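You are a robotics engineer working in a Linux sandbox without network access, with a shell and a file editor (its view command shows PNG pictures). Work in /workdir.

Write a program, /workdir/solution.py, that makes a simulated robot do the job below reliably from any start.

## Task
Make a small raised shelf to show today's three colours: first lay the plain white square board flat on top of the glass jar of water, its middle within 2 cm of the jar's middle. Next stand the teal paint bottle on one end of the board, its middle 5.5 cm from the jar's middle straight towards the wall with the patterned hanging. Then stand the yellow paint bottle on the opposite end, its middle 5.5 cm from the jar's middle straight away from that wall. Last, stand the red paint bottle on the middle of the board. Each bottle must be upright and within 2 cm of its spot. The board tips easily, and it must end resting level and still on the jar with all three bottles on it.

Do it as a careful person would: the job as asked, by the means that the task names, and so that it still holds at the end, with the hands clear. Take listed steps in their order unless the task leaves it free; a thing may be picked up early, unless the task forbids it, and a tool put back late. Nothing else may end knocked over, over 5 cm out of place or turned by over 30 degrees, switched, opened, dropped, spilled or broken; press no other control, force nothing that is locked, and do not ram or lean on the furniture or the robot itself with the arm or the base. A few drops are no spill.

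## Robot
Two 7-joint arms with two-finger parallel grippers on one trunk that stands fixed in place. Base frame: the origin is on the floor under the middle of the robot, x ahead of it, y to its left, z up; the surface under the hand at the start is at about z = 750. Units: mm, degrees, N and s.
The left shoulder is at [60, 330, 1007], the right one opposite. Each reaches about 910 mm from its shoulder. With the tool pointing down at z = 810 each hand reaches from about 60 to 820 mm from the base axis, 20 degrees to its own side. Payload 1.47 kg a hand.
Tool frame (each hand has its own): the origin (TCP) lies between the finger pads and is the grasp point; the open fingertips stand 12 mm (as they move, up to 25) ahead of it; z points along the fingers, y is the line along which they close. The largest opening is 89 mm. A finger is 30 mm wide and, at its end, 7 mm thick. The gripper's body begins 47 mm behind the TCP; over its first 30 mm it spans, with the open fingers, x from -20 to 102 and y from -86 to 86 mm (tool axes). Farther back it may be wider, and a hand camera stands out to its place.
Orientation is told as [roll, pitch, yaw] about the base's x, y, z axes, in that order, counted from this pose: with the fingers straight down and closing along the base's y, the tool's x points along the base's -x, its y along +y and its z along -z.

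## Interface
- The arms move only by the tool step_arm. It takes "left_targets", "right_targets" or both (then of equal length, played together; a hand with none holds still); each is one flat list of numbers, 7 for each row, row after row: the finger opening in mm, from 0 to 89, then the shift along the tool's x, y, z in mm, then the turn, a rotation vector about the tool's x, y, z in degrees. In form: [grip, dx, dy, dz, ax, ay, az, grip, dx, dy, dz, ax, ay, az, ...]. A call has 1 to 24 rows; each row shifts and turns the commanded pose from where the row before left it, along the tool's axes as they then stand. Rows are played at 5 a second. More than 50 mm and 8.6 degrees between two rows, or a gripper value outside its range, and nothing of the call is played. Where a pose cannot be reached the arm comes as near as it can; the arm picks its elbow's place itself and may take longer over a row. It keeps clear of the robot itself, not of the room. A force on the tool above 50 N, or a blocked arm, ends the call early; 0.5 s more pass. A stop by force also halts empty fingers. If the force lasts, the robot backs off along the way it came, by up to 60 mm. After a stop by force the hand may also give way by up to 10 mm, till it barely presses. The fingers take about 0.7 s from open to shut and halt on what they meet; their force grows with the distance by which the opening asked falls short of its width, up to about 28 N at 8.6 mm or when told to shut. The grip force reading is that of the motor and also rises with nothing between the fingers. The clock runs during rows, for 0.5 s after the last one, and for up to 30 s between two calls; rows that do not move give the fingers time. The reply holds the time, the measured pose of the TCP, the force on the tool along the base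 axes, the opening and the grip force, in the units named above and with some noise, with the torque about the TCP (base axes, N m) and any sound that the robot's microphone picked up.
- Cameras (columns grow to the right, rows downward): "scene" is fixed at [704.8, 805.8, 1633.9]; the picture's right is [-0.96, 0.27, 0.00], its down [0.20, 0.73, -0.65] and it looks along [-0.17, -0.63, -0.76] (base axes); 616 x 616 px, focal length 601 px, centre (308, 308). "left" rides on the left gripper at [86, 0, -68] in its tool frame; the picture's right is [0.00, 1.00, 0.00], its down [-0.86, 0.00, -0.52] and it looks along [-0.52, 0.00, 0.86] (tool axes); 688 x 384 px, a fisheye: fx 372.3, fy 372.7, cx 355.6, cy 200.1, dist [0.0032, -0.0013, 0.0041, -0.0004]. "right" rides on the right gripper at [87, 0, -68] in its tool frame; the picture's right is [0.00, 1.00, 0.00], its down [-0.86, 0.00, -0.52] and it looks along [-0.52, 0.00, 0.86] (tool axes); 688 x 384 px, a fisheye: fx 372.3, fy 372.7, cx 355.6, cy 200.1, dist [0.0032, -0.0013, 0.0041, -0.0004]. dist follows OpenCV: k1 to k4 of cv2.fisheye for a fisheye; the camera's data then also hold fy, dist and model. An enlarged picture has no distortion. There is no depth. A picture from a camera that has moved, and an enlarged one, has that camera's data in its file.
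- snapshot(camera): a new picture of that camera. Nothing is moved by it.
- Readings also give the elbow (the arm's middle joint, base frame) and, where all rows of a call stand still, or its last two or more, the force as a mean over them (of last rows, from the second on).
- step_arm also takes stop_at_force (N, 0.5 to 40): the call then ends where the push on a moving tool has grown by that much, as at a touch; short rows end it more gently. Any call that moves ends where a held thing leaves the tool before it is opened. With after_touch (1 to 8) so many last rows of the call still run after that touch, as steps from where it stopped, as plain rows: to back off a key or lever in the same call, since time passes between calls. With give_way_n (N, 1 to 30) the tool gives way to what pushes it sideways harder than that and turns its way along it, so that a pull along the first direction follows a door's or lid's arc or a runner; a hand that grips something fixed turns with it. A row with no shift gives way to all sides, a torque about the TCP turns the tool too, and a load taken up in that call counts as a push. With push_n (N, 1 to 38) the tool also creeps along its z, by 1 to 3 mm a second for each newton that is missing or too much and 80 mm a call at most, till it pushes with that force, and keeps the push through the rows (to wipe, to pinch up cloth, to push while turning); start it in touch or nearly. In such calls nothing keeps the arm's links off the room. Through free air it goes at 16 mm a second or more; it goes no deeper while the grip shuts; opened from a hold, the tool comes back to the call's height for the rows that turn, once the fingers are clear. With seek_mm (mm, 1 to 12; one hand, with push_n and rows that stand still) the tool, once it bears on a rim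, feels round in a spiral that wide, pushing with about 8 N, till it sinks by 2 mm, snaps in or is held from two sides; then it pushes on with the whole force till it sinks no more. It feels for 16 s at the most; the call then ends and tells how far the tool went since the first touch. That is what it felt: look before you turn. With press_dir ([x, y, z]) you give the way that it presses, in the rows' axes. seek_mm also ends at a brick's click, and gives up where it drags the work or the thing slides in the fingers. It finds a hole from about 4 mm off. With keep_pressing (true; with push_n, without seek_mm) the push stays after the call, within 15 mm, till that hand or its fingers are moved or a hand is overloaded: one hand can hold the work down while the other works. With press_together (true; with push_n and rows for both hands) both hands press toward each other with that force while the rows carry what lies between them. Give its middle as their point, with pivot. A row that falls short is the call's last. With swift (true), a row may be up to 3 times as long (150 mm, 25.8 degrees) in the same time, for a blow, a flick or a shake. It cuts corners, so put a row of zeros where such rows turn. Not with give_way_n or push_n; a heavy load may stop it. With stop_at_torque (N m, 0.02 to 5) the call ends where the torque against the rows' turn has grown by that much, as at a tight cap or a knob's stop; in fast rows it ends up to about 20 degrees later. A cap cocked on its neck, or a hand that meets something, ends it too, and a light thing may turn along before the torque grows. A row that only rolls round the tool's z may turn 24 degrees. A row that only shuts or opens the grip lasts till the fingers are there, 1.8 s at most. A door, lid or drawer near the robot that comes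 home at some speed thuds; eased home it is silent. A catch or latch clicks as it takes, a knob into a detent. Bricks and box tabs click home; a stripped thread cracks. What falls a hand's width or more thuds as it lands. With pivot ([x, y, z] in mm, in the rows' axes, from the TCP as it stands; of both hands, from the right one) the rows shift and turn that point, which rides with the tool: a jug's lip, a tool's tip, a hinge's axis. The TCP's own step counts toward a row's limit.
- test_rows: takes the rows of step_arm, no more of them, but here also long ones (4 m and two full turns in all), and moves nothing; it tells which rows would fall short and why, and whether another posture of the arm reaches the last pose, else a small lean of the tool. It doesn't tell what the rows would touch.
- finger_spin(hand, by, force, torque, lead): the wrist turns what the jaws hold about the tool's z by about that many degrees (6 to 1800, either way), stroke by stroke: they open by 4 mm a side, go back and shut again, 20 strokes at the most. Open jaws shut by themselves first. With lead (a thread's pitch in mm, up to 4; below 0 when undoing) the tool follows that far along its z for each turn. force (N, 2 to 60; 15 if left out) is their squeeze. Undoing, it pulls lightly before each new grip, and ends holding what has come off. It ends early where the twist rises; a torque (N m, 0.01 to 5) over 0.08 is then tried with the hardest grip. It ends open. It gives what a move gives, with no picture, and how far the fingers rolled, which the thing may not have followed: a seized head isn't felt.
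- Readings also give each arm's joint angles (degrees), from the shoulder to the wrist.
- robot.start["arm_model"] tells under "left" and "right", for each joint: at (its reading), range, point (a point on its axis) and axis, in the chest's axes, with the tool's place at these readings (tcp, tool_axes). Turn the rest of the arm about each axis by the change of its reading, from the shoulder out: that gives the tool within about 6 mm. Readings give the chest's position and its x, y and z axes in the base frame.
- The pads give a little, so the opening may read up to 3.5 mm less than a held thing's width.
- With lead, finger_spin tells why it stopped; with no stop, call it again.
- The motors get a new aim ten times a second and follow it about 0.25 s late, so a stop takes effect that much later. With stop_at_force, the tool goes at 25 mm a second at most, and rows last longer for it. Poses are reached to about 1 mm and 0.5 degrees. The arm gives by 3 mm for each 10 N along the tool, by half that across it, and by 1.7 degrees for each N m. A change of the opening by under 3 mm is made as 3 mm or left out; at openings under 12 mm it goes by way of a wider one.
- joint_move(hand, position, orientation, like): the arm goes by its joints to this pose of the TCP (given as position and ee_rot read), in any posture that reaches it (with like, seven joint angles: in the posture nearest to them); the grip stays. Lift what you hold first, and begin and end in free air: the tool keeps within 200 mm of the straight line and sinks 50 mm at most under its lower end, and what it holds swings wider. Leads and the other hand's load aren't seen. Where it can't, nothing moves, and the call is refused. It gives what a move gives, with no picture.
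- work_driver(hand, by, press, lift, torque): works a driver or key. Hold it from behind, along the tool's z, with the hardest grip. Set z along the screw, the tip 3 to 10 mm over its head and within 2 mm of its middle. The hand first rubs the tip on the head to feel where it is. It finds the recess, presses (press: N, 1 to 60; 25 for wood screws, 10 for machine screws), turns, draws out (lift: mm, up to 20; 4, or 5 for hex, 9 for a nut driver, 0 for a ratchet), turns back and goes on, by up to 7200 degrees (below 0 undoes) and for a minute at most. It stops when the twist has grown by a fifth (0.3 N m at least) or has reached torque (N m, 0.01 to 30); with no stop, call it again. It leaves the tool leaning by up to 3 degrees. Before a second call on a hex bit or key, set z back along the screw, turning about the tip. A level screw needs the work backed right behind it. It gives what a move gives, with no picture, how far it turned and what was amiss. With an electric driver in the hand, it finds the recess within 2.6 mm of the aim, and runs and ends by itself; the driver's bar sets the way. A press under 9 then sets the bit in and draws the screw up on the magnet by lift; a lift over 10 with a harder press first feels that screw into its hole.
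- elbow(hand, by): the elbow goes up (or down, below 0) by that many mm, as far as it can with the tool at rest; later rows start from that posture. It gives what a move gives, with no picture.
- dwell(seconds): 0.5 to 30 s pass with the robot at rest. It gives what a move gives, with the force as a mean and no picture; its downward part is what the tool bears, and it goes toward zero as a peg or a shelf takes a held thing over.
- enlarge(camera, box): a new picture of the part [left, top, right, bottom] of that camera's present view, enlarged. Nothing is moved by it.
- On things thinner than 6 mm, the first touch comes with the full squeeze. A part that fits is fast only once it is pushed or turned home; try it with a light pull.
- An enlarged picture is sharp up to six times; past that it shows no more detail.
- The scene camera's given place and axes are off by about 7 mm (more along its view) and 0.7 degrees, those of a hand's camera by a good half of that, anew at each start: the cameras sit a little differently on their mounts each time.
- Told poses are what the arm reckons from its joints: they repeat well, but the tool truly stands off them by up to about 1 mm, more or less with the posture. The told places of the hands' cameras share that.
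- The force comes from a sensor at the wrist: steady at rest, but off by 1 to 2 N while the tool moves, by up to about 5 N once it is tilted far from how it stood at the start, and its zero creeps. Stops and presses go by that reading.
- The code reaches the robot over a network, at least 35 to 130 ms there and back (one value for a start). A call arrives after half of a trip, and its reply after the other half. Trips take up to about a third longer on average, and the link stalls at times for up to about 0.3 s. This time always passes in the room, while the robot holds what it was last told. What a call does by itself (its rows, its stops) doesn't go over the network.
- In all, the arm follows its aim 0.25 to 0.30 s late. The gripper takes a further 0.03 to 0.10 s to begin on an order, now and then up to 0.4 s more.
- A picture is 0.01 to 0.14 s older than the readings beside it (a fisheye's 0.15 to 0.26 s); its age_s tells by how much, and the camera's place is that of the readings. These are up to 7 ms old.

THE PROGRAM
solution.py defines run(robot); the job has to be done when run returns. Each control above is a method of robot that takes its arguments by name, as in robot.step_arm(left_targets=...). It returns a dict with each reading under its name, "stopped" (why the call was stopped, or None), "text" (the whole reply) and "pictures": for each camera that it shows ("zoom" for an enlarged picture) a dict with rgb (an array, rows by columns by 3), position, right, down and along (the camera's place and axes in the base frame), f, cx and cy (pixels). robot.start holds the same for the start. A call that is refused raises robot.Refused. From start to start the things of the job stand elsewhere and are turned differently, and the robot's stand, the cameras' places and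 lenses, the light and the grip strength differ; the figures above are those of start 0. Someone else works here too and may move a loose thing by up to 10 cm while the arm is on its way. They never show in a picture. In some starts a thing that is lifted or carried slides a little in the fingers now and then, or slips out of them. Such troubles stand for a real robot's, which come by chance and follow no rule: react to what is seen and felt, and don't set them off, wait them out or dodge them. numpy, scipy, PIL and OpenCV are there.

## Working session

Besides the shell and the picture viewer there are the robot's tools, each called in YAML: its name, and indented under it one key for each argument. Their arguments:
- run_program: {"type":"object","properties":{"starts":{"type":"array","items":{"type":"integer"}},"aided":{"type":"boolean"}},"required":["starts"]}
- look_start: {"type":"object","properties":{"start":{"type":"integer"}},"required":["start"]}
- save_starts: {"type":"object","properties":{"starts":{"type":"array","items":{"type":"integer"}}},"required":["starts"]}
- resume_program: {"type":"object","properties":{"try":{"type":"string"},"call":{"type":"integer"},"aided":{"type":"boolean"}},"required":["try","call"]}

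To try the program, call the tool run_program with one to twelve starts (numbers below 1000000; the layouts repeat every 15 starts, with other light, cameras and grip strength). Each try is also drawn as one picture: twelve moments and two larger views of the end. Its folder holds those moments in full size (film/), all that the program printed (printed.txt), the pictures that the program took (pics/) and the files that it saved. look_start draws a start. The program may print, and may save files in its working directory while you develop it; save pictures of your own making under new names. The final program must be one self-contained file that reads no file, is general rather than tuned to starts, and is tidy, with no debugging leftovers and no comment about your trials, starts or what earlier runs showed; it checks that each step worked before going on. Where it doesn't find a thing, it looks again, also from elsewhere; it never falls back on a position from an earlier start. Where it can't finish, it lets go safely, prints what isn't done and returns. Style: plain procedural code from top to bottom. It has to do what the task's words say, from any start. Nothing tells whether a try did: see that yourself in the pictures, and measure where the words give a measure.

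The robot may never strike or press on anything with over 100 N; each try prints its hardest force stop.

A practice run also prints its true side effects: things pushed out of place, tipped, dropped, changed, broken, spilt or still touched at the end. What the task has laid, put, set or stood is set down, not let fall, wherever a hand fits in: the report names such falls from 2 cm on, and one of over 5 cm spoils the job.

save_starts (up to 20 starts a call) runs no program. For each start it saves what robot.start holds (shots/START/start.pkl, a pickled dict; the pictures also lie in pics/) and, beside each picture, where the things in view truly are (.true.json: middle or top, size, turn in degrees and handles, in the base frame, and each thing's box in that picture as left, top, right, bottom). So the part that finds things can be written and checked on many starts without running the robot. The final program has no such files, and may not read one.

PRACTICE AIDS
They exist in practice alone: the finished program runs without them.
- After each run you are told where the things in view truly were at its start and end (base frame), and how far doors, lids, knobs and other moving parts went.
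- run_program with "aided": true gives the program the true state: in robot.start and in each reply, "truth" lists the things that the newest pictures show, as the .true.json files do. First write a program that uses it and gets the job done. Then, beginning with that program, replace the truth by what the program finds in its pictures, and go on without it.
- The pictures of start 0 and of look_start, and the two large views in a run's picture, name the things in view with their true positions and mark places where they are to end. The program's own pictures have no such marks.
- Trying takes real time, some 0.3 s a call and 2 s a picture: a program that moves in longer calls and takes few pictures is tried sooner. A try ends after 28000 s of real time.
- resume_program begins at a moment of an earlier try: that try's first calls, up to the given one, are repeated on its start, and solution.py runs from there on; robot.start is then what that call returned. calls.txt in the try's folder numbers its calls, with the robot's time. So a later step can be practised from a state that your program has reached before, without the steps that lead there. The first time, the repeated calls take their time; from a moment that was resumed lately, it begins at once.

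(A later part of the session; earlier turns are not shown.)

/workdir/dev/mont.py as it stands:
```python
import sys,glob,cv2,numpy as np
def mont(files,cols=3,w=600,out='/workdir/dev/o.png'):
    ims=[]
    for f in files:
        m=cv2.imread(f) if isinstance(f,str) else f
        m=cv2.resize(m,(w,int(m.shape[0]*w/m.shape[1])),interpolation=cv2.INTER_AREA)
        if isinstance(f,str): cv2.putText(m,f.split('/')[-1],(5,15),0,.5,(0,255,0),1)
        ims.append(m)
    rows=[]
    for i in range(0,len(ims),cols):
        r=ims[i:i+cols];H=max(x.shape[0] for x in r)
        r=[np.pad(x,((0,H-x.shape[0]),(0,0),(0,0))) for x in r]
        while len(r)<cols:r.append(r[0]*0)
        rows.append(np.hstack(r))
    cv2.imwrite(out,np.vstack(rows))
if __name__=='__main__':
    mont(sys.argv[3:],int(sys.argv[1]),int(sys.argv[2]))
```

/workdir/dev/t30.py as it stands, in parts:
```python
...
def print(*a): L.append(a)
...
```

View /workdir/runs/022_start20104/film.png

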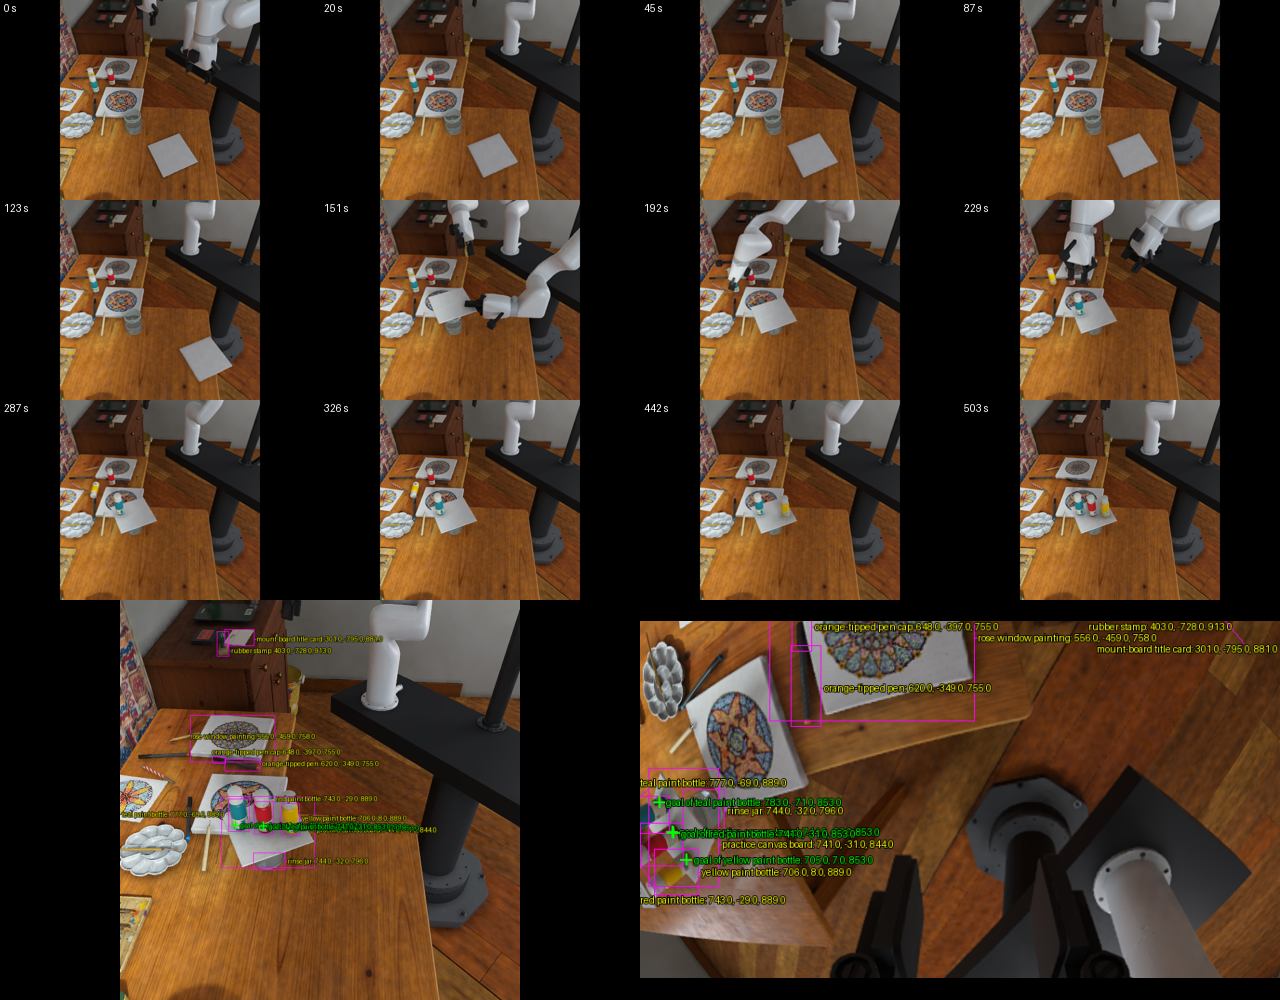

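View /workdir/runs/022_start22326/film.png

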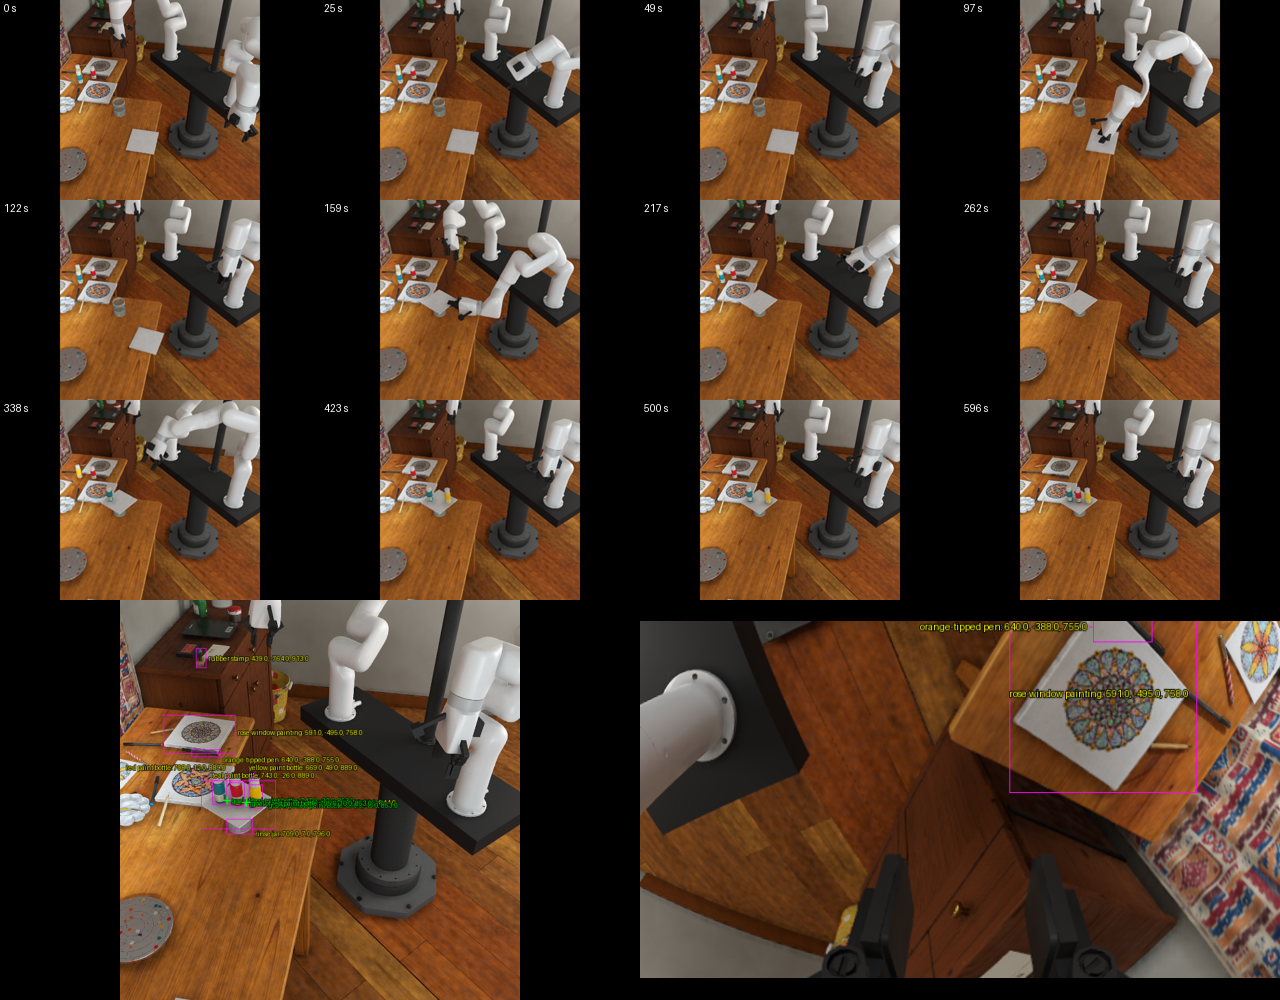

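```bash
cd /workdir && ls runs/022_start22326 runs/022_start22326/film; sed -n 1,3p runs/022_start22326/calls.txt | cut -c1-250; grep -n -i 'left the\|slip\|thud\|stopped\|leaves' runs/022_start22326/calls.txt runs/022_start20104/calls.txt runs/022_start21215/calls.txt | cut -c1-260 | head -30
```

```text
runs/022_start22326:
calls.txt
film
film.png
pics
printed.txt
solution.py

runs/022_start22326/film:
00_0s.png
01_25s.png
02_49s.png
03_97s.png
04_122s.png
05_159s.png
06_217s.png
07_262s.png
08_338s.png
09_423s.png
10_500s.png
11_596s.png
1 2.0 s joint_move
2 4.7 s joint_move
3 6.8 s joint_move
```

run_program:
  starts: [28992,30103,31214,32325,33436,34547,35658]

```text
start 28992: the program ran to its end; ended at 409 s after 195 calls; force stops 0; side effects: none; picture: runs/023_start28992/film.png
truly, at the start (base frame, mm): practice canvas board middle [914.0, 308.0, 752.0], turned -137.0 degrees; rinse jar middle [692.0, 195.0, 796.0], turned -135.0 degrees; teal paint bottle middle [819.0, -365.0, 793.0], turned 143.0 degrees; yellow paint bottle middle [798.0, -432.0, 793.0], turned -178.0 degrees; red paint bottle middle [723.0, -359.0, 793.0], turned 111.0 degrees; red paint flip lid middle [724.0, -359.0, 845.0], turned to -0.0 degrees (shut 0.0, open 150.0); red paint bottle cap middle [723.0, -359.0, 832.0], turned 111.0 degrees; orange-tipped pen middle [690.0, -349.0, 755.0], turned 119.0 degrees; teal paint flip lid middle [819.0, -365.0, 845.0], turned to -0.0 degrees (shut 0.0, open 150.0); rose window painting middle [627.0, -459.0, 758.0], turned -138.0 degrees; teal paint bottle cap middle [819.0, -365.0, 832.0], turned 143.0 degrees; yellow paint flip lid middle [797.0, -432.0, 845.0], turned to -0.0 degrees (shut 0.0, open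 150.0); orange-tipped pen cap middle [719.0, -397.0, 755.0], turned 119.0 degrees; yellow paint bottle cap middle [798.0, -432.0, 832.0], turned -178.0 degrees; butterfly painting middle [767.0, -205.0, 758.0], turned -135.0 degrees; blue-tipped pen cap middle [865.0, -295.0, 755.0], turned 60.0 degrees
truly, at the end (base frame, mm): practice canvas board middle [686.0, 198.0, 844.0], turned -177.0 degrees; rinse jar middle [692.0, 195.0, 796.0], turned -135.0 degrees; teal paint bottle middle [725.0, 157.0, 889.0], turned -141.0 degrees; yellow paint bottle middle [651.0, 233.0, 889.0], turned -163.0 degrees; red paint bottle middle [691.0, 198.0, 889.0], turned 111.0 degrees; rubber stamp middle [474.0, -728.0, 913.0], turned -125.0 degrees; yellow paint flip lid middle [651.0, 234.0, 942.0], turned to -0.0 degrees (shut 0.0, open 150.0); yellow paint bottle cap middle [651.0, 233.0, 929.0], turned -163.0 degrees; mount-board title card middle [371.0, -795.0, 881.0], turned -139.0 degrees; red paint flip lid middle [691.0, 198.0, 942.0], turned to 0.0 degrees (shut 0.0, open 150.0); rose window painting middle [627.0, -459.0, 758.0], turned -138.0 degrees; red paint bottle cap middle [691.0, 198.0, 929.0], turned 111.0 degrees
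truly, parts that move: red paint flip lid turns from 0 (shut) to 150 (open) degrees: -0 at the start, -0 to -0 on the way, 0 at the end; teal paint flip lid turns from 0 (shut) to 150 (open) degrees: -0 at the start, -0 to -0 on the way, -0 at the end; yellow paint flip lid turns from 0 (shut) to 150 (open) degrees: -0 at the start, -0 to -0 on the way, -0 at the end; tool drawer slides from 0 (shut) to 300 (open) mm: 0 at the start, 0 to 0 on the way, 0 at the end; wheel head turns from 0 (shut) to 360 (open) degrees: -0 at the start, -0 to -0 on the way, -0 at the end
The shelf stands.

start 30103: the program ran to its end; ended at 461 s after 229 calls; force stops 0; side effects: none; picture: runs/023_start30103/film.png
truly, at the start (base frame, mm): practice canvas board middle [818.0, 260.0, 752.0], turned 67.0 degrees; rinse jar middle [638.0, 184.0, 796.0], turned -135.0 degrees; teal paint bottle middle [784.0, -400.0, 793.0], turned 143.0 degrees; yellow paint bottle middle [762.0, -467.0, 793.0], turned -178.0 degrees; red paint bottle middle [688.0, -394.0, 793.0], turned 111.0 degrees; red paint flip lid middle [688.0, -394.0, 845.0], turned to -0.0 degrees (shut 0.0, open 150.0); red paint bottle cap middle [688.0, -394.0, 832.0], turned 111.0 degrees; butterfly painting middle [732.0, -240.0, 758.0], turned -135.0 degrees; orange-tipped pen middle [655.0, -384.0, 755.0], turned 119.0 degrees
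truly, at the end (base frame, mm): practice canvas board middle [633.0, 184.0, 844.0], turned 72.0 degrees; rinse jar middle [638.0, 184.0, 796.0], turned -135.0 degrees; teal paint bottle middle [671.0, 151.0, 889.0], turned -128.0 degrees; yellow paint bottle middle [599.0, 224.0, 889.0], turned 152.0 degrees; red paint bottle middle [636.0, 185.0, 889.0], turned -83.0 degrees; yellow paint flip lid middle [598.0, 225.0, 942.0], turned to -0.0 degrees (shut 0.0, open 150.0); yellow paint bottle cap middle [599.0, 224.0, 929.0], turned 152.0 degrees; red paint flip lid middle [635.0, 185.0, 942.0], turned to -0.0 degrees (shut 0.0, open 150.0); rubber stamp middle [439.0, -764.0, 913.0], turned -125.0 degrees; red paint bottle cap middle [636.0, 185.0, 929.0], turned -83.0 degrees; rose window painting middle [591.0, -495.0, 758.0], turned -138.0 degrees; teal paint flip lid middle [671.0, 150.0, 942.0], turned to -0.0 degrees (shut 0.0, open 150.0); teal paint bottle cap middle [671.0, 151.0, 929.0], turned -128.0 degrees
truly, parts that move: red paint flip lid turns from 0 (shut) to 150 (open) degrees: -0 at the start, -0 to -0 on the way, -0 at the end; teal paint flip lid turns from 0 (shut) to 150 (open) degrees: -0 at the start, -0 to -0 on the way, -0 at the end; yellow paint flip lid turns from 0 (shut) to 150 (open) degrees: -0 at the start, -0 to -0 on the way, -0 at the end; tool drawer slides from 0 (shut) to 300 (open) mm: 0 at the start, 0 to 0 on the way, 0 at the end; wheel head turns from 0 (shut) to 360 (open) degrees: -0 at the start, -0 to -0 on the way, -0 at the end
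The shelf stands.

start 31214: the program ran to its end; ended at 786 s after 417 calls; force stops 0; side effects: paint red tipped; paint red was dropped, not set down; picture: runs/023_start31214/film.png
truly, at the start (base frame, mm): practice canvas board middle [367.0, 276.0, 752.0], turned -14.0 degrees; rinse jar middle [414.0, 110.0, 796.0], turned -90.0 degrees; teal paint bottle middle [787.0, -379.0, 793.0], turned -172.0 degrees; yellow paint bottle middle [819.0, -442.0, 793.0], turned -133.0 degrees; red paint bottle middle [715.0, -443.0, 793.0], turned 156.0 degrees; wheel head middle [585.0, 270.0, 789.0], turned to -0.0 degrees (shut 0.0, open 360.0); banding wheel middle [585.0, 270.0, 765.0], turned -90.0 degrees; butterfly painting middle [637.0, -303.0, 758.0], turned -90.0 degrees; long dotting tool middle [689.0, -161.0, 764.0], turned -83.0 degrees; black-tipped pen cap middle [706.0, 298.0, 755.0], turned 84.0 degrees; sponge middle [760.0, 220.0, 766.0]; red paint flip lid middle [715.0, -442.0, 845.0], turned to -0.0 degrees (shut 0.0, open 150.0); red paint bottle cap middle [715.0, -443.0, 832.0], turned 156.0 degrees
truly, at the end (base frame, mm): practice canvas board middle [409.0, 111.0, 844.0], turned -33.0 degrees; rinse jar middle [414.0, 110.0, 796.0], turned -90.0 degrees; teal paint bottle middle [462.0, 113.0, 889.0], turned -142.0 degrees; yellow paint bottle middle [360.0, 115.0, 889.0], turned -75.0 degrees; red paint bottle middle [226.0, -877.0, 15.0], turned 178.0 degrees; yellow paint flip lid middle [360.0, 115.0, 942.0], turned to -0.0 degrees (shut 0.0, open 150.0); half-done ring painting middle [380.0, 460.0, 752.0], turned -90.0 degrees; yellow paint bottle cap middle [360.0, 115.0, 929.0], turned -75.0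 degrees; teal paint flip lid middle [462.0, 113.0, 942.0], turned to -0.0 degrees (shut 0.0, open 150.0); teal paint bottle cap middle [462.0, 113.0, 929.0], turned -142.0 degrees; wheel head middle [585.0, 270.0, 789.0], turned to -0.0 degrees (shut 0.0, open 360.0); gesso pump middle [709.0, 585.0, 923.0], slid to -0.0 (shut 0.0, open 13.0); banding wheel middle [585.0, 270.0, 765.0], turned -90.0 degrees
truly, parts that move: wheel head turns from 0 (shut) to 360 (open) degrees: -0 at the start, -0 to -0 on the way, -0 at the end; red paint flip lid turns from 0 (shut) to 150 (open) degrees: -0 at the start, -0 to 0.9 on the way, 0 at the end; gesso pump slides from 0 (shut) to 13 (open) mm: -0 at the start, -0 to -0 on the way, -0 at the end; teal paint flip lid turns from 0 (shut) to 150 (open) degrees: -0 at the start, -0 to -0 on the way, -0 at the end; yellow paint flip lid turns from 0 (shut) to 150 (open) degrees: -0 at the start, -0 to -0 on the way, -0 at the end; black paint flip lid turns from 0 (shut) to 150 (open) degrees: -0 at the start, -0 to -0 on the way, -0 at the end
Trying again: the jar was not found.
Trying again: the red bottle was not found.
Looking again: the red bottle was not found.
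Looking again: the red bottle was not found.
Looking again: the red bottle was not found.
Giving up: the things could not be found from anywhere.
The shelf stands.

start 32325: the program ran to its end; ended at 388 s after 195 calls; force stops 0; side effects: none; picture: runs/023_start32325/film.png
truly, at the start (base frame, mm): practice canvas board middle [873.0, 203.0, 752.0], turned -141.0 degrees; rinse jar middle [802.0, 31.0, 796.0], turned -135.0 degrees; teal paint bottle middle [784.0, -330.0, 793.0], turned 143.0 degrees; yellow paint bottle middle [762.0, -397.0, 793.0], turned -178.0 degrees; red paint bottle middle [688.0, -324.0, 793.0], turned 111.0 degrees; red paint flip lid middle [688.0, -323.0, 845.0], turned to -0.0 degrees (shut 0.0, open 150.0); red paint bottle cap middle [688.0, -324.0, 832.0], turned 111.0 degrees; orange-tipped pen middle [655.0, -314.0, 755.0], turned 119.0 degrees; rose window painting middle [591.0, -424.0, 758.0], turned -138.0 degrees; orange-tipped pen cap middle [683.0, -361.0, 755.0], turned 119.0 degrees; teal paint flip lid middle [784.0, -329.0, 845.0], turned to -0.0 degrees (shut 0.0, open 150.0); yellow paint flip lid middle [762.0, -396.0, 845.0], turned to -0.0 degrees (shut 0.0, open 150.0); teal paint bottle cap middle [784.0, -330.0, 832.0], turned 143.0 degrees; butterfly painting middle [732.0, -170.0, 758.0], turned -135.0 degrees; yellow paint bottle cap middle [762.0, -397.0, 832.0], turned -178.0 degrees
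truly, at the end (base frame, mm): practice canvas board middle [796.0, 34.0, 844.0], turned -163.0 degrees; rinse jar middle [802.0, 31.0, 796.0], turned -135.0 degrees; teal paint bottle middle [835.0, -6.0, 889.0], turned -153.0 degrees; yellow paint bottle middle [762.0, 69.0, 889.0], turned 138.0 degrees; red paint bottle middle [801.0, 33.0, 889.0], turned 141.0 degrees; rubber stamp middle [439.0, -693.0, 913.0], turned -125.0 degrees; mount-board title card middle [336.0, -760.0, 881.0], turned -139.0 degrees; rose window painting middle [591.0, -424.0, 758.0], turned -138.0 degrees
truly, parts that move: red paint flip lid turns from 0 (shut) to 150 (open) degrees: -0 at the start, -0 to 0.2 on the way, -0 at the end; teal paint flip lid turns from 0 (shut) to 150 (open) degrees: -0 at the start, -0 to -0 on the way, -0 at the end; yellow paint flip lid turns from 0 (shut) to 150 (open) degrees: -0 at the start, -0 to -0 on the way, -0 at the end; tool drawer slides from 0 (shut) to 300 (open) mm: 0 at the start, 0 to 0 on the way, 0 at the end; wheel head turns from 0 (shut) to 360 (open) degrees: -0 at the start, -0 to -0 on the way, -0 at the end
The shelf stands.

start 33436: the program ran to its end; ended at 473 s after 256 calls; force stops 0; side effects: none; picture: runs/023_start33436/film.png
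truly, at the start (base frame, mm): practice canvas board middle [798.0, 200.0, 752.0], turned -167.0 degrees; rinse jar middle [638.0, 103.0, 796.0], turned -135.0 degrees; teal paint bottle middle [819.0, -294.0, 793.0], turned 143.0 degrees; yellow paint bottle middle [798.0, -361.0, 793.0], turned -178.0 degrees; red paint bottle middle [723.0, -288.0, 793.0], turned 111.0 degrees; red paint flip lid middle [724.0, -288.0, 845.0], turned to -0.0 degrees (shut 0.0, open 150.0); red paint bottle cap middle [723.0, -288.0, 832.0], turned 111.0 degrees; orange-tipped pen middle [690.0, -278.0, 755.0], turned 119.0 degrees; rose window painting middle [627.0, -388.0, 758.0], turned -138.0 degrees; orange-tipped pen cap middle [719.0, -326.0, 755.0], turned 119.0 degrees; butterfly painting middle [767.0, -134.0, 758.0], turned -135.0 degrees
truly, at the end (base frame, mm): practice canvas board middle [635.0, 106.0, 844.0], turned -168.0 degrees; rinse jar middle [638.0, 103.0, 796.0], turned -135.0 degrees; teal paint bottle middle [674.0, 71.0, 889.0], turned -118.0 degrees; yellow paint bottle middle [600.0, 145.0, 889.0], turned 139.0 degrees; red paint bottle middle [639.0, 110.0, 889.0], turned 122.0 degrees; rubber stamp middle [474.0, -658.0, 913.0], turned -125.0 degrees; mount-board title card middle [371.0, -725.0, 881.0], turned -139.0 degrees; yellow paint flip lid middle [600.0, 145.0, 942.0], turned to -0.0 degrees (shut 0.0, open 150.0); yellow paint bottle cap middle [600.0, 145.0, 929.0], turned 139.0 degrees; ink pad lid middle [463.0, -788.0, 894.0], turned to -0.0 degrees (shut 0.0, open 175.0); rose window painting middle [627.0, -388.0, 758.0], turned -138.0 degrees; ink pad middle [463.0, -788.0, 886.0], turned -135.0 degrees; red paint flip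 lid middle [639.0, 110.0, 942.0], turned to -0.0 degrees (shut 0.0, open 150.0)
truly, parts that move: red paint flip lid turns from 0 (shut) to 150 (open) degrees: -0 at the start, -0 to 0.3 on the way, -0 at the end; ink pad lid turns from 0 (shut) to 175 (open) degrees: -0 at the start, -0 to -0 on the way, -0 at the end; teal paint flip lid turns from 0 (shut) to 150 (open) degrees: -0 at the start, -0 to -0 on the way, -0 at the end; yellow paint flip lid turns from 0 (shut) to 150 (open) degrees: -0 at the start, -0 to -0 on the way, -0 at the end; tool drawer slides from 0 (shut) to 300 (open) mm: 0 at the start, 0 to 0 on the way, 0 at the end; wheel head turns from 0 (shut) to 360 (open) degrees: -0 at the start, -0 to -0 on the way, -0 at the end
Trying again: the teal bottle slipped out of the fingers.
The shelf stands.

start 34547: the program ran to its end; ended at 402 s after 204 calls; force stops 0; side effects: none; picture: runs/023_start34547/film.png
truly, at the start (base frame, mm): practice canvas board middle [740.0, 192.0, 752.0], turned 57.0 degrees; rinse jar middle [557.0, 139.0, 796.0], turned -135.0 degrees; teal paint bottle middle [784.0, -330.0, 793.0], turned 143.0 degrees; yellow paint bottle middle [762.0, -397.0, 793.0], turned -178.0 degrees; red paint bottle middle [688.0, -324.0, 793.0], turned 111.0 degrees; red paint flip lid middle [688.0, -323.0, 845.0], turned to -0.0 degrees (shut 0.0, open 150.0); red paint bottle cap middle [688.0, -324.0, 832.0], turned 111.0 degrees; orange-tipped pen middle [655.0, -314.0, 755.0], turned 119.0 degrees; rose window painting middle [591.0, -424.0, 758.0], turned -138.0 degrees; orange-tipped pen cap middle [683.0, -361.0, 755.0], turned 119.0 degrees; teal paint flip lid middle [784.0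, -329.0, 845.0], turned to -0.0 degrees (shut 0.0, open 150.0); butterfly painting middle [732.0, -170.0, 758.0], turned -135.0 degrees; yellow paint flip lid middle [762.0, -396.0, 845.0], turned to -0.0 degrees (shut 0.0, open 150.0); teal paint bottle cap middle [784.0, -330.0, 832.0], turned 143.0 degrees; yellow paint bottle cap middle [762.0, -397.0, 832.0], turned -178.0 degrees
truly, at the end (base frame, mm): practice canvas board middle [554.0, 139.0, 844.0], turned 54.0 degrees; rinse jar middle [557.0, 139.0, 796.0], turned -135.0 degrees; teal paint bottle middle [591.0, 101.0, 889.0], turned -97.0 degrees; yellow paint bottle middle [517.0, 175.0, 889.0], turned 136.0 degrees; red paint bottle middle [553.0, 139.0, 889.0], turned -160.0 degrees; yellow paint flip lid middle [517.0, 176.0, 942.0], turned to -0.0 degrees (shut 0.0, open 150.0); yellow paint bottle cap middle [517.0, 175.0, 929.0], turned 136.0 degrees; rubber stamp middle [439.0, -693.0, 913.0], turned -125.0 degrees; red paint flip lid middle [553.0, 140.0, 942.0], turned to 0.0 degrees (shut 0.0, open 150.0); red paint bottle cap middle [553.0, 139.0, 929.0], turned -160.0 degrees; mount-board title card middle [336.0, -760.0, 881.0], turned -139.0 degrees; rose window painting middle [591.0, -424.0, 758.0], turned -138.0 degrees; teal paint flip lid middle [591.0, 100.0, 942.0], turned to -0.0 degrees (shut 0.0, open 150.0); teal paint bottle cap middle [591.0, 101.0, 929.0], turned -97.0 degrees
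truly, parts that move: red paint flip lid turns from 0 (shut) to 150 (open) degrees: -0 at the start, -0 to -0 on the way, 0 at the end; teal paint flip lid turns from 0 (shut) to 150 (open) degrees: -0 at the start, -0 to -0 on the way, -0 at the end; yellow paint flip lid turns from 0 (shut) to 150 (open) degrees: -0 at the start, -0 to -0 on the way, -0 at the end; tool drawer slides from 0 (shut) to 300 (open) mm: 0 at the start, 0 to 0 on the way, 0 at the end; wheel head turns from 0 (shut) to 360 (open) degrees: -0 at the start, -0 to -0 on the way, -0 at the end
The shelf stands.

start 35658: the program ran to its end; ended at 380 s after 195 calls; force stops 0; side effects: none; picture: runs/023_start35658/film.png
truly, at the start (base frame, mm): practice canvas board middle [817.0, 366.0, 752.0], turned 141.0 degrees; rinse jar middle [575.0, 180.0, 796.0], turned -135.0 degrees; teal paint bottle middle [819.0, -294.0, 793.0], turned 143.0 degrees; yellow paint bottle middle [798.0, -361.0, 793.0], turned -178.0 degrees; red paint bottle middle [723.0, -288.0, 793.0], turned 111.0 degrees; red paint flip lid middle [724.0, -288.0, 845.0], turned to -0.0 degrees (shut 0.0, open 150.0); red paint bottle cap middle [723.0, -288.0, 832.0], turned 111.0 degrees; orange-tipped pen middle [690.0, -278.0, 755.0], turned 119.0 degrees; rose window painting middle [627.0, -388.0, 758.0], turned -138.0 degrees; butterfly painting middle [767.0, -134.0, 758.0], turned -135.0 degrees; orange-tipped pen cap middle [719.0, -326.0, 755.0], turned 119.0 degrees; teal paint flip lid middle [819.0, -294.0, 845.0], turned to -0.0 degrees (shut 0.0, open 150.0)
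truly, at the end (base frame, mm): practice canvas board middle [568.0, 182.0, 844.0], turned 124.0 degrees; rinse jar middle [575.0, 180.0, 796.0], turned -135.0 degrees; teal paint bottle middle [611.0, 144.0, 889.0], turned -112.0 degrees; yellow paint bottle middle [538.0, 217.0, 889.0], turned 153.0 degrees; red paint bottle middle [570.0, 181.0, 889.0], turned -100.0 degrees; yellow paint flip lid middle [538.0, 217.0, 942.0], turned to -0.0 degrees (shut 0.0, open 150.0); yellow paint bottle cap middle [538.0, 217.0, 929.0], turned 153.0 degrees; rubber stamp middle [474.0, -658.0, 913.0], turned -125.0 degrees; red paint flip lid middle [569.0, 181.0, 942.0], turned to -0.0 degrees (shut 0.0, open 150.0); red paint bottle cap middle [570.0, 181.0, 929.0], turned -100.0 degrees; mount-board title card middle [371.0, -725.0, 881.0], turned -139.0 degrees; teal paint flip lid middle [611.0, 143.0, 942.0], turned to -0.0 degrees (shut 0.0, open 150.0); teal paint bottle cap middle [611.0, 144.0, 929.0], turned -112.0 degrees; rose window painting middle [627.0, -388.0, 758.0], turned -138.0 degrees; ink pad lid middle [463.0, -788.0, 894.0], turned to -0.0 degrees (shut 0.0, open 175.0); ink pad middle [463.0, -788.0, 886.0], turned -135.0 degrees
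truly, parts that move: red paint flip lid turns from 0 (shut) to 150 (open) degrees: -0 at the start, -0 to -0 on the way, -0 at the end; teal paint flip lid turns from 0 (shut) to 150 (open) degrees: -0 at the start, -0 to -0 on the way, -0 at the end; ink pad lid turns from 0 (shut) to 175 (open) degrees: -0 at the start, -0 to -0 on the way, -0 at the end; yellow paint flip lid turns from 0 (shut) to 150 (open) degrees: -0 at the start, -0 to -0 on the way, -0 at the end; tool drawer slides from 0 (shut) to 300 (open) mm: 0 at the start, 0 to 0 on the way, 0 at the end; wheel head turns from 0 (shut) to 360 (open) degrees: -0 at the start, -0 to -0 on the way, -0 at the end
The shelf stands.
```

View /workdir/runs/023_start31214/film.png

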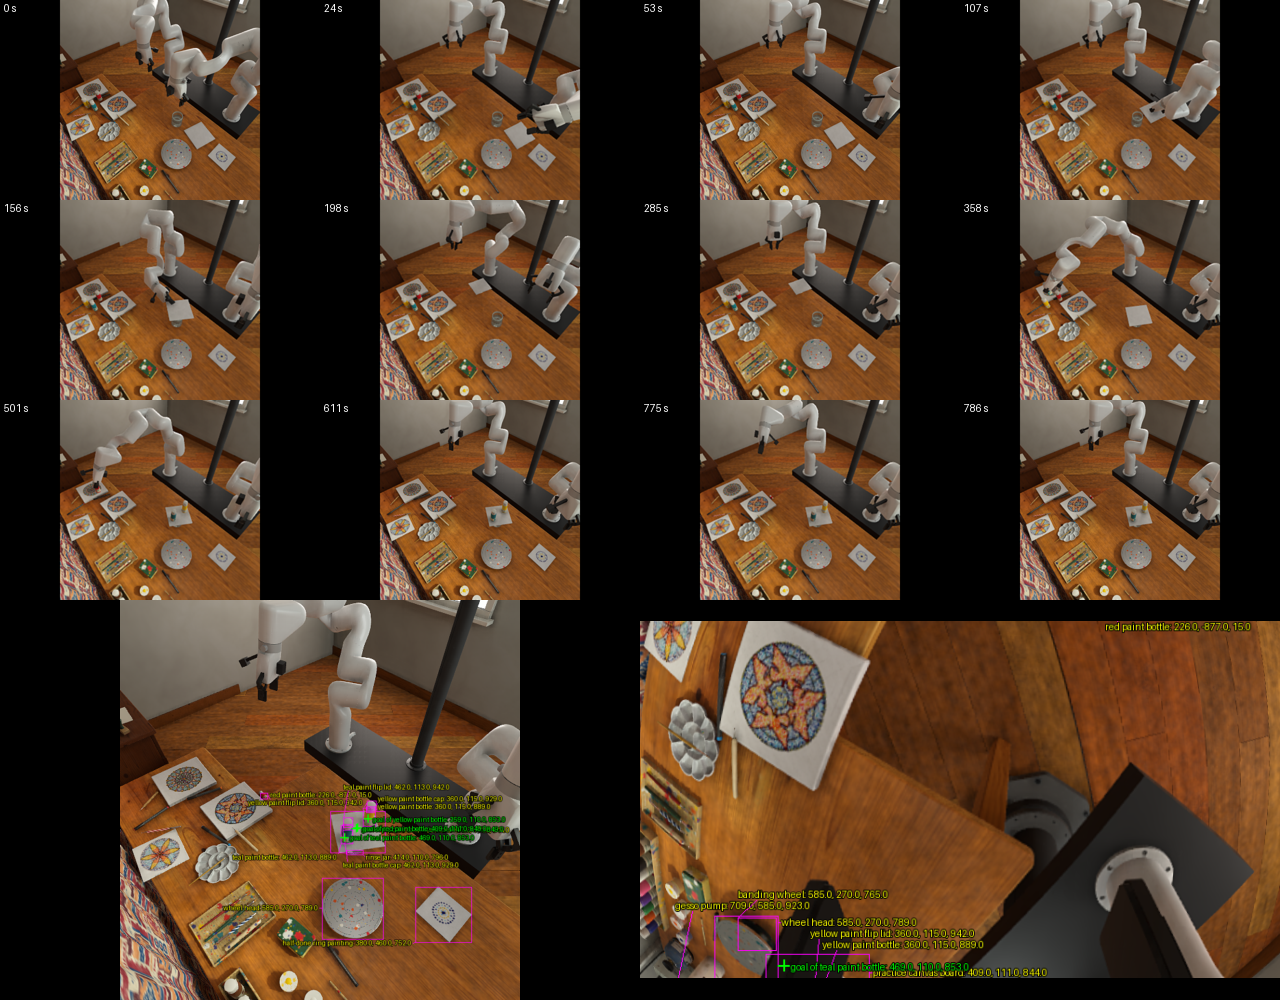

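```bash
cd /workdir && sed -n 150,340p runs/023_start31214/calls.txt | awk '{printf "%s:%s:%s  ",$1,$2,$4} NR%8==0{print ""}'; echo; ls runs/023_start31214/pics | grep png | tr '\n' ' '; cat dev/vw.py
```

```text
150:289.6:snapshot  151:296.6:step_arm  152:300.0:step_arm  153:302.3:step_arm  154:305.3:step_arm  155:305.7:test_rows  156:309.6:step_arm  157:312.0:joint_move  
158:313.1:dwell  159:313.2:enlarge  160:313.6:snapshot  161:313.9:snapshot  162:317.7:step_arm  163:319.8:step_arm  164:320.9:dwell  165:321.1:enlarge  
166:321.4:snapshot  167:321.6:snapshot  168:324.3:step_arm  169:326.7:step_arm  170:328.4:step_arm  171:329.5:dwell  172:329.6:enlarge  173:329.9:snapshot  
174:330.3:snapshot  175:332.5:joint_move  176:335.4:joint_move  177:340.4:step_arm  178:343.5:joint_move  179:343.6:test_rows  180:344.7:dwell  181:344.8:snapshot  
182:349.7:step_arm  183:350.8:dwell  184:350.9:snapshot  185:354.2:step_arm  186:356.2:step_arm  187:358.5:step_arm  188:361.0:test_rows  189:365.9:step_arm  
190:368.2:joint_move  191:369.3:dwell  192:369.4:enlarge  193:369.8:snapshot  194:370.1:snapshot  195:377.0:step_arm  196:378.2:dwell  197:378.3:enlarge  
198:378.7:snapshot  199:379.0:snapshot  200:386.9:step_arm  201:389.0:step_arm  202:390.6:step_arm  203:393.3:step_arm  204:396.2:joint_move  205:398.1:joint_move  
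206:399.2:dwell  207:399.3:enlarge  208:399.7:snapshot  209:402.9:joint_move  210:408.8:step_arm  211:411.3:joint_move  212:411.4:test_rows  213:412.6:dwell  
214:412.7:snapshot  215:416.2:step_arm  216:417.3:dwell  217:417.4:snapshot  218:420.7:step_arm  219:422.7:step_arm  220:425.0:step_arm  221:427.2:test_rows  
222:432.8:step_arm  223:433.8:step_arm  224:437.4:joint_move  225:438.6:dwell  226:438.7:enlarge  227:439.0:snapshot  228:439.3:snapshot  229:450.5:step_arm  
230:451.6:dwell  231:451.7:enlarge  232:452.1:snapshot  233:452.4:snapshot  234:459.3:step_arm  235:461.2:step_arm  236:462.8:step_arm  237:465.5:step_arm  
238:467.2:joint_move  239:468.8:joint_move  240:469.9:dwell  241:470.0:enlarge  242:470.4:snapshot  243:470.6:snapshot  244:475.3:joint_move  245:486.0:step_arm  
246:488.2:joint_move  247:488.3:test_rows  248:489.4:dwell  249:489.5:snapshot  250:492.4:step_arm  251:493.5:dwell  252:493.7:snapshot  253:497.0:step_arm  
254:499.0:step_arm  255:500.6:step_arm  256:503.5:test_rows  257:508.9:step_arm  258:510.9:joint_move  259:512.0:dwell  260:512.1:enlarge  261:512.4:snapshot  
262:512.7:snapshot  263:523.4:step_arm  264:524.5:dwell  265:524.6:enlarge  266:524.9:snapshot  267:525.2:snapshot  268:530.5:step_arm  269:532.4:step_arm  
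270:534.0:step_arm  271:536.6:step_arm  272:539.5:joint_move  273:541.6:joint_move  274:542.7:dwell  275:542.8:enlarge  276:543.1:snapshot  277:543.4:snapshot  
278:548.8:joint_move  279:550.0:joint_move  280:551.2:dwell  281:551.3:snapshot  282:553.3:joint_move  283:554.5:dwell  284:554.6:snapshot  285:557.2:joint_move  
286:558.4:dwell  287:558.5:snapshot  288:561.4:joint_move  289:562.5:dwell  290:562.6:snapshot  291:564.4:joint_move  292:565.5:dwell  293:565.6:snapshot  
294:567.7:joint_move  295:568.8:dwell  296:568.9:snapshot  297:572.4:joint_move  298:573.5:dwell  299:573.6:snapshot  300:575.8:joint_move  301:578.0:step_arm  
302:579.2:joint_move  303:580.4:dwell  304:580.5:snapshot  305:582.5:joint_move  306:583.6:dwell  307:583.7:snapshot  308:586.2:joint_move  309:587.3:dwell  
310:587.5:snapshot  311:590.6:joint_move  312:591.8:dwell  313:591.9:snapshot  314:594.3:joint_move  315:595.4:dwell  316:595.5:snapshot  317:598.0:joint_move  
318:599.1:dwell  319:599.2:snapshot  320:605.2:joint_move  321:606.3:dwell  322:606.4:snapshot  323:609.5:joint_move  324:610.6:dwell  325:610.7:snapshot  
326:642.0:joint_move  327:643.1:dwell  328:643.2:snapshot  329:645.4:joint_move  330:646.5:dwell  331:646.6:snapshot  332:648.2:joint_move  333:649.3:dwell  
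334:649.4:snapshot  335:652.6:joint_move  336:653.7:dwell  337:653.9:snapshot  338:655.6:joint_move  339:656.7:dwell  340:656.8:snapshot  
000_left.png 000_right.png 000_scene.png 006_left.png 009_left.png 013_left.png 017_left.png 020_left.png 024_left.png 029_right.png 032_right.png 036_right.png 040_right.png 043_right.png 047_right.png 051_scene.png 058_zoom.png 059_left.png 064_zoom.png 065_left.png 078_zoom.png 079_left.png 087_zoom.png 088_right.png 099_zoom.png 100_left.png 101_right.png 106_zoom.png 107_left.png 108_right.png 123_left.png 126_left.png 129_left.png 133_left.png 136_left.png 139_left.png 143_left.png 148_right.png 151_right.png 155_right.png 158_right.png 161_right.png 164_right.png 168_right.png 171_scene.png 177_zoom.png 178_right.png 188_zoom.png 189_left.png 190_right.png 195_zoom.png 196_left.png 197_right.png 202_zoom.png 203_left.png 204_right.png 212_right.png 215_right.png 224_zoom.png 225_left.png 226_right.png 230_zoom.png 231_left.png 232_right.png 241_zoom.png 242_left.png 248_right.png 251_right.png 261_zoom.png 262_left.png 263_right.png 267_zoom.png 268_left.png 269_right.png 277_zoom.png 278_left.png 279_right.png 286_right.png 289_right.png 298_zoom.png 299_left.png 300_right.png 303_zoom.png 304_left.png 305_right.png 314_zoom.png 315_left.png 316_right.png 320_left.png 323_left.png 326_left.png 330_left.png 333_left.png 336_left.png 339_left.png 344_right.png 347_right.png 350_right.png 354_right.png 357_right.png 360_right.png 363_right.png 366_scene.png 370_left.png 373_left.png 376_left.png 379_left.png 382_left.png 385_left.png 388_left.png 392_right.png 395_right.png 399_right.png 402_right.png 405_right.png 408_right.png 411_right.png 414_scene.png 417_left.png 420_left.png 424_left.png 427_left.png 430_left.png 433_left.png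 436_left.png 440_right.png 443_right.png 446_right.png 449_right.png 452_right.png 456_right.png 459_right.png 462_scene.png import zlib,pickle,sys,cv2,numpy as np,glob
sys.path.insert(0,'/workdir/dev')
from mont import mont
def load(run,n): return pickle.loads(zlib.decompress(open(f'/workdir/runs/{run}/v{int(n):02d}.pkz','rb').read()))
if __name__=='__main__':
    ims=[]
    for a in sys.argv[3:]:
        run,ns=a.split(':')
        for n in ns.split(','):
            vs,st,T=load(run,n);r=st['reading'];print(run,n,r['right_width'],r['right_grip_force'],r['left_width'],r['right_position'],r['right_ee_rot'])
            for v in vs:
                im=v['rgb'][...,::-1].copy()
                if v['camera']=='scene':
                    h=im.shape[0];im=im[int(h*.1):int(h*.1+h*384/688)]
                cv2.putText(im,f"{run} {n} {v['camera']}",(5,20),0,.7,(0,255,0),2);ims.append(im)
    mont(ims,int(sys.argv[1]),int(sys.argv[2]))
```

```bash
cd /workdir && cat dev/mont.py && python3 - <<'E'
import cv2,sys
sys.path.insert(0,'dev')
from mont import mont
ims=[]
for n in '298_zoom 299_left 300_right 303_zoom 304_left 305_right 314_zoom 315_left 316_right'.split():
    im=cv2.imread(f'runs/023_start31214/pics/{n}.png')
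    if 'zoom' in n:
        h=im.shape[0];im=im[int(h*.12):int(h*.12+h*384/688)]
    cv2.putText(im,n,(5,20),0,.7,(0,255,0),2);ims.append(im)
mont(ims,3,620)
E
```

```text
import sys,glob,cv2,numpy as np
def mont(files,cols=3,w=600,out='/workdir/dev/o.png'):
    ims=[]
    for f in files:
        m=cv2.imread(f) if isinstance(f,str) else f
        m=cv2.resize(m,(w,int(m.shape[0]*w/m.shape[1])),interpolation=cv2.INTER_AREA)
        if isinstance(f,str): cv2.putText(m,f.split('/')[-1],(5,15),0,.5,(0,255,0),1)
        ims.append(m)
    rows=[]
    for i in range(0,len(ims),cols):
        r=ims[i:i+cols];H=max(x.shape[0] for x in r)
        r=[np.pad(x,((0,H-x.shape[0]),(0,0),(0,0))) for x in r]
        while len(r)<cols:r.append(r[0]*0)
        rows.append(np.hstack(r))
    cv2.imwrite(out,np.vstack(rows))
if __name__=='__main__':
    mont(sys.argv[3:],int(sys.argv[1]),int(sys.argv[2]))
```

View /workdir/dev/o.png

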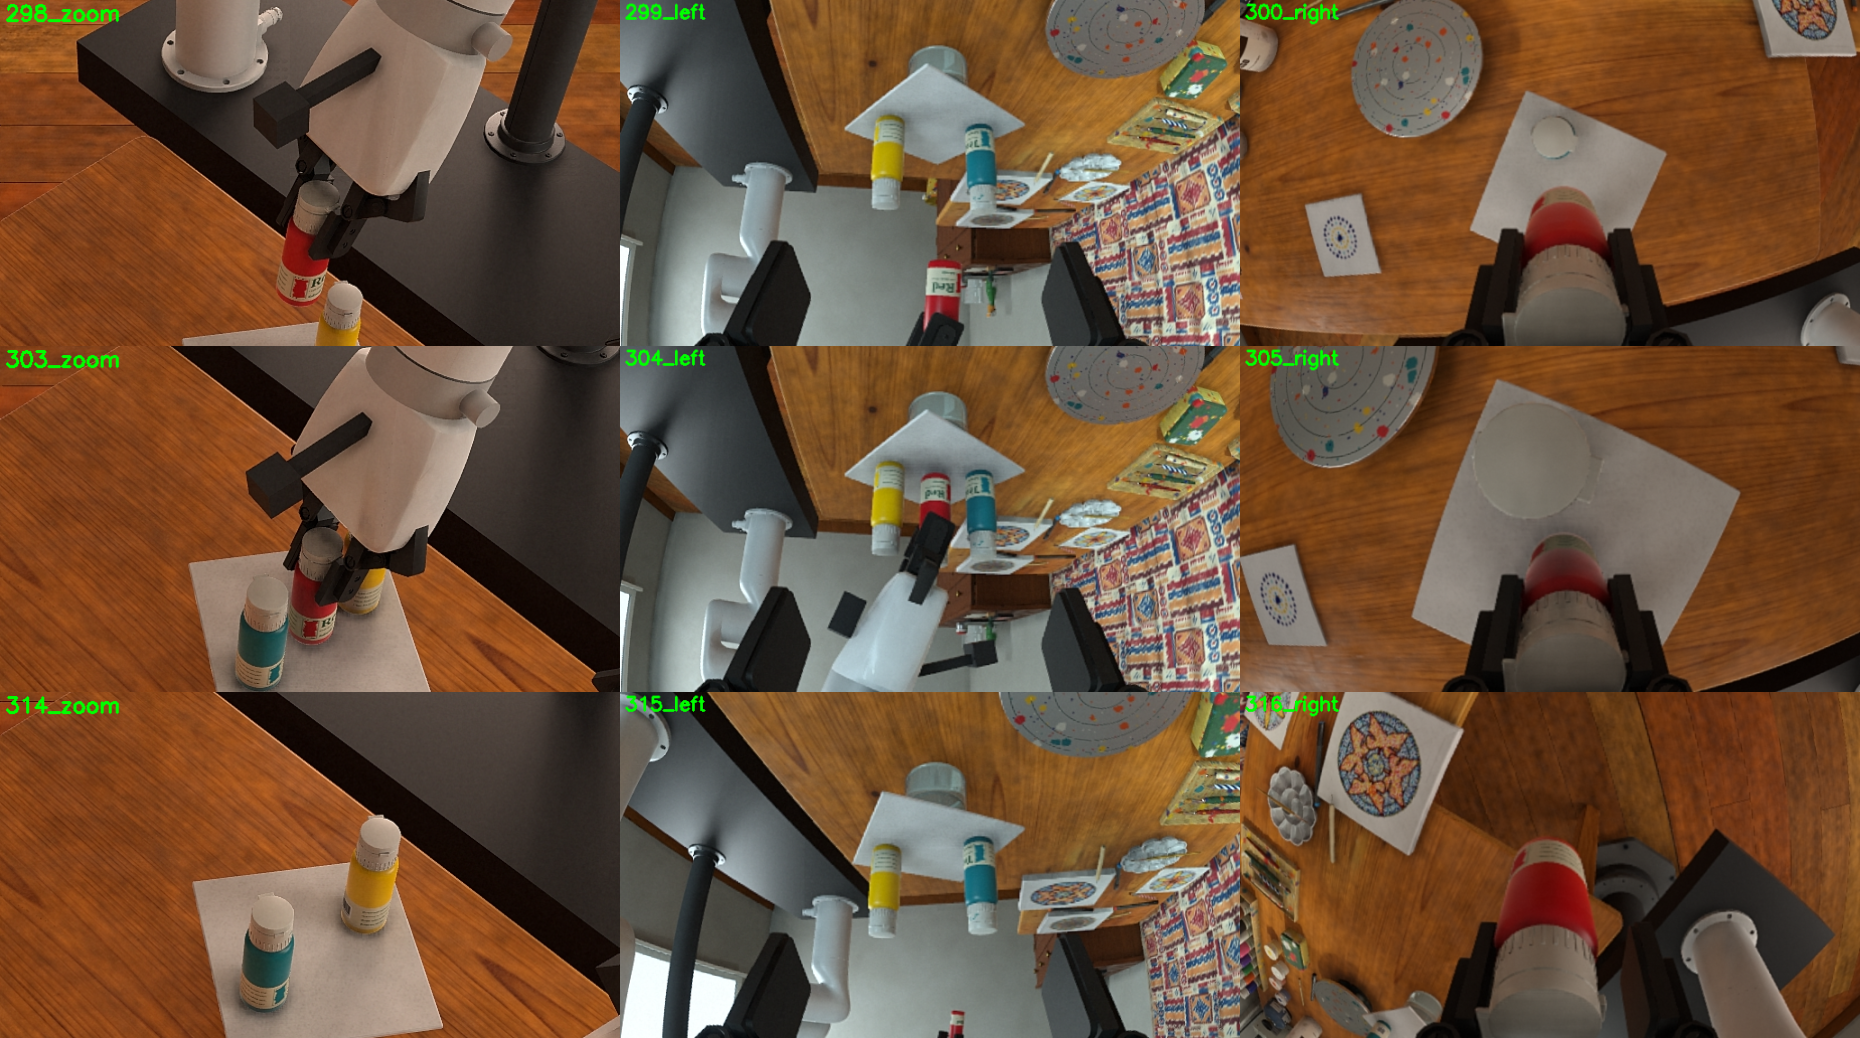

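```bash
cd /workdir && python3 - <<'E'
import cv2,sys
sys.path.insert(0,'dev')
from mont import mont
P='runs/023_start31214/pics/'
a=cv2.imread(P+'305_right.png')[160:,200:500];b=cv2.imread(P+'316_right.png')[160:,200:500]
c=cv2.imread(P+'303_zoom.png');print(c.shape);h=c.shape[0];c=c[int(h*.25):int(h*.7),int(h*.3):int(h*.8)]
d=cv2.imread(P+'304_left.png')[110:300,240:460]
mont([a,b,c,d],2,800)
E
cat > solution.py <<'E'
import numpy as np
def show(tag,r):
    print(tag,r['clock'],'w',r['right_width'],'gf',r['right_grip_force'],'pos',r['right_position'],'rot',r['right_ee_rot'],'F',r['right_wrist_force'],r.get('stopped'))
    for t in r.get('truth') or []:
        if t['name'].startswith('red paint'): print('    ',t['name'],t['centre'],t.get('tilt'),t.get('yaw'),t.get('size'))
def run(robot):
    show('start',robot.start)
    r=robot.snapshot(camera='right');show('snap',r)
    r=robot.snapshot(camera='left');show('snap',r)
    r=robot.dwell(seconds=1);show('dwell',r)
E
```

```text
(616, 616, 3)
```

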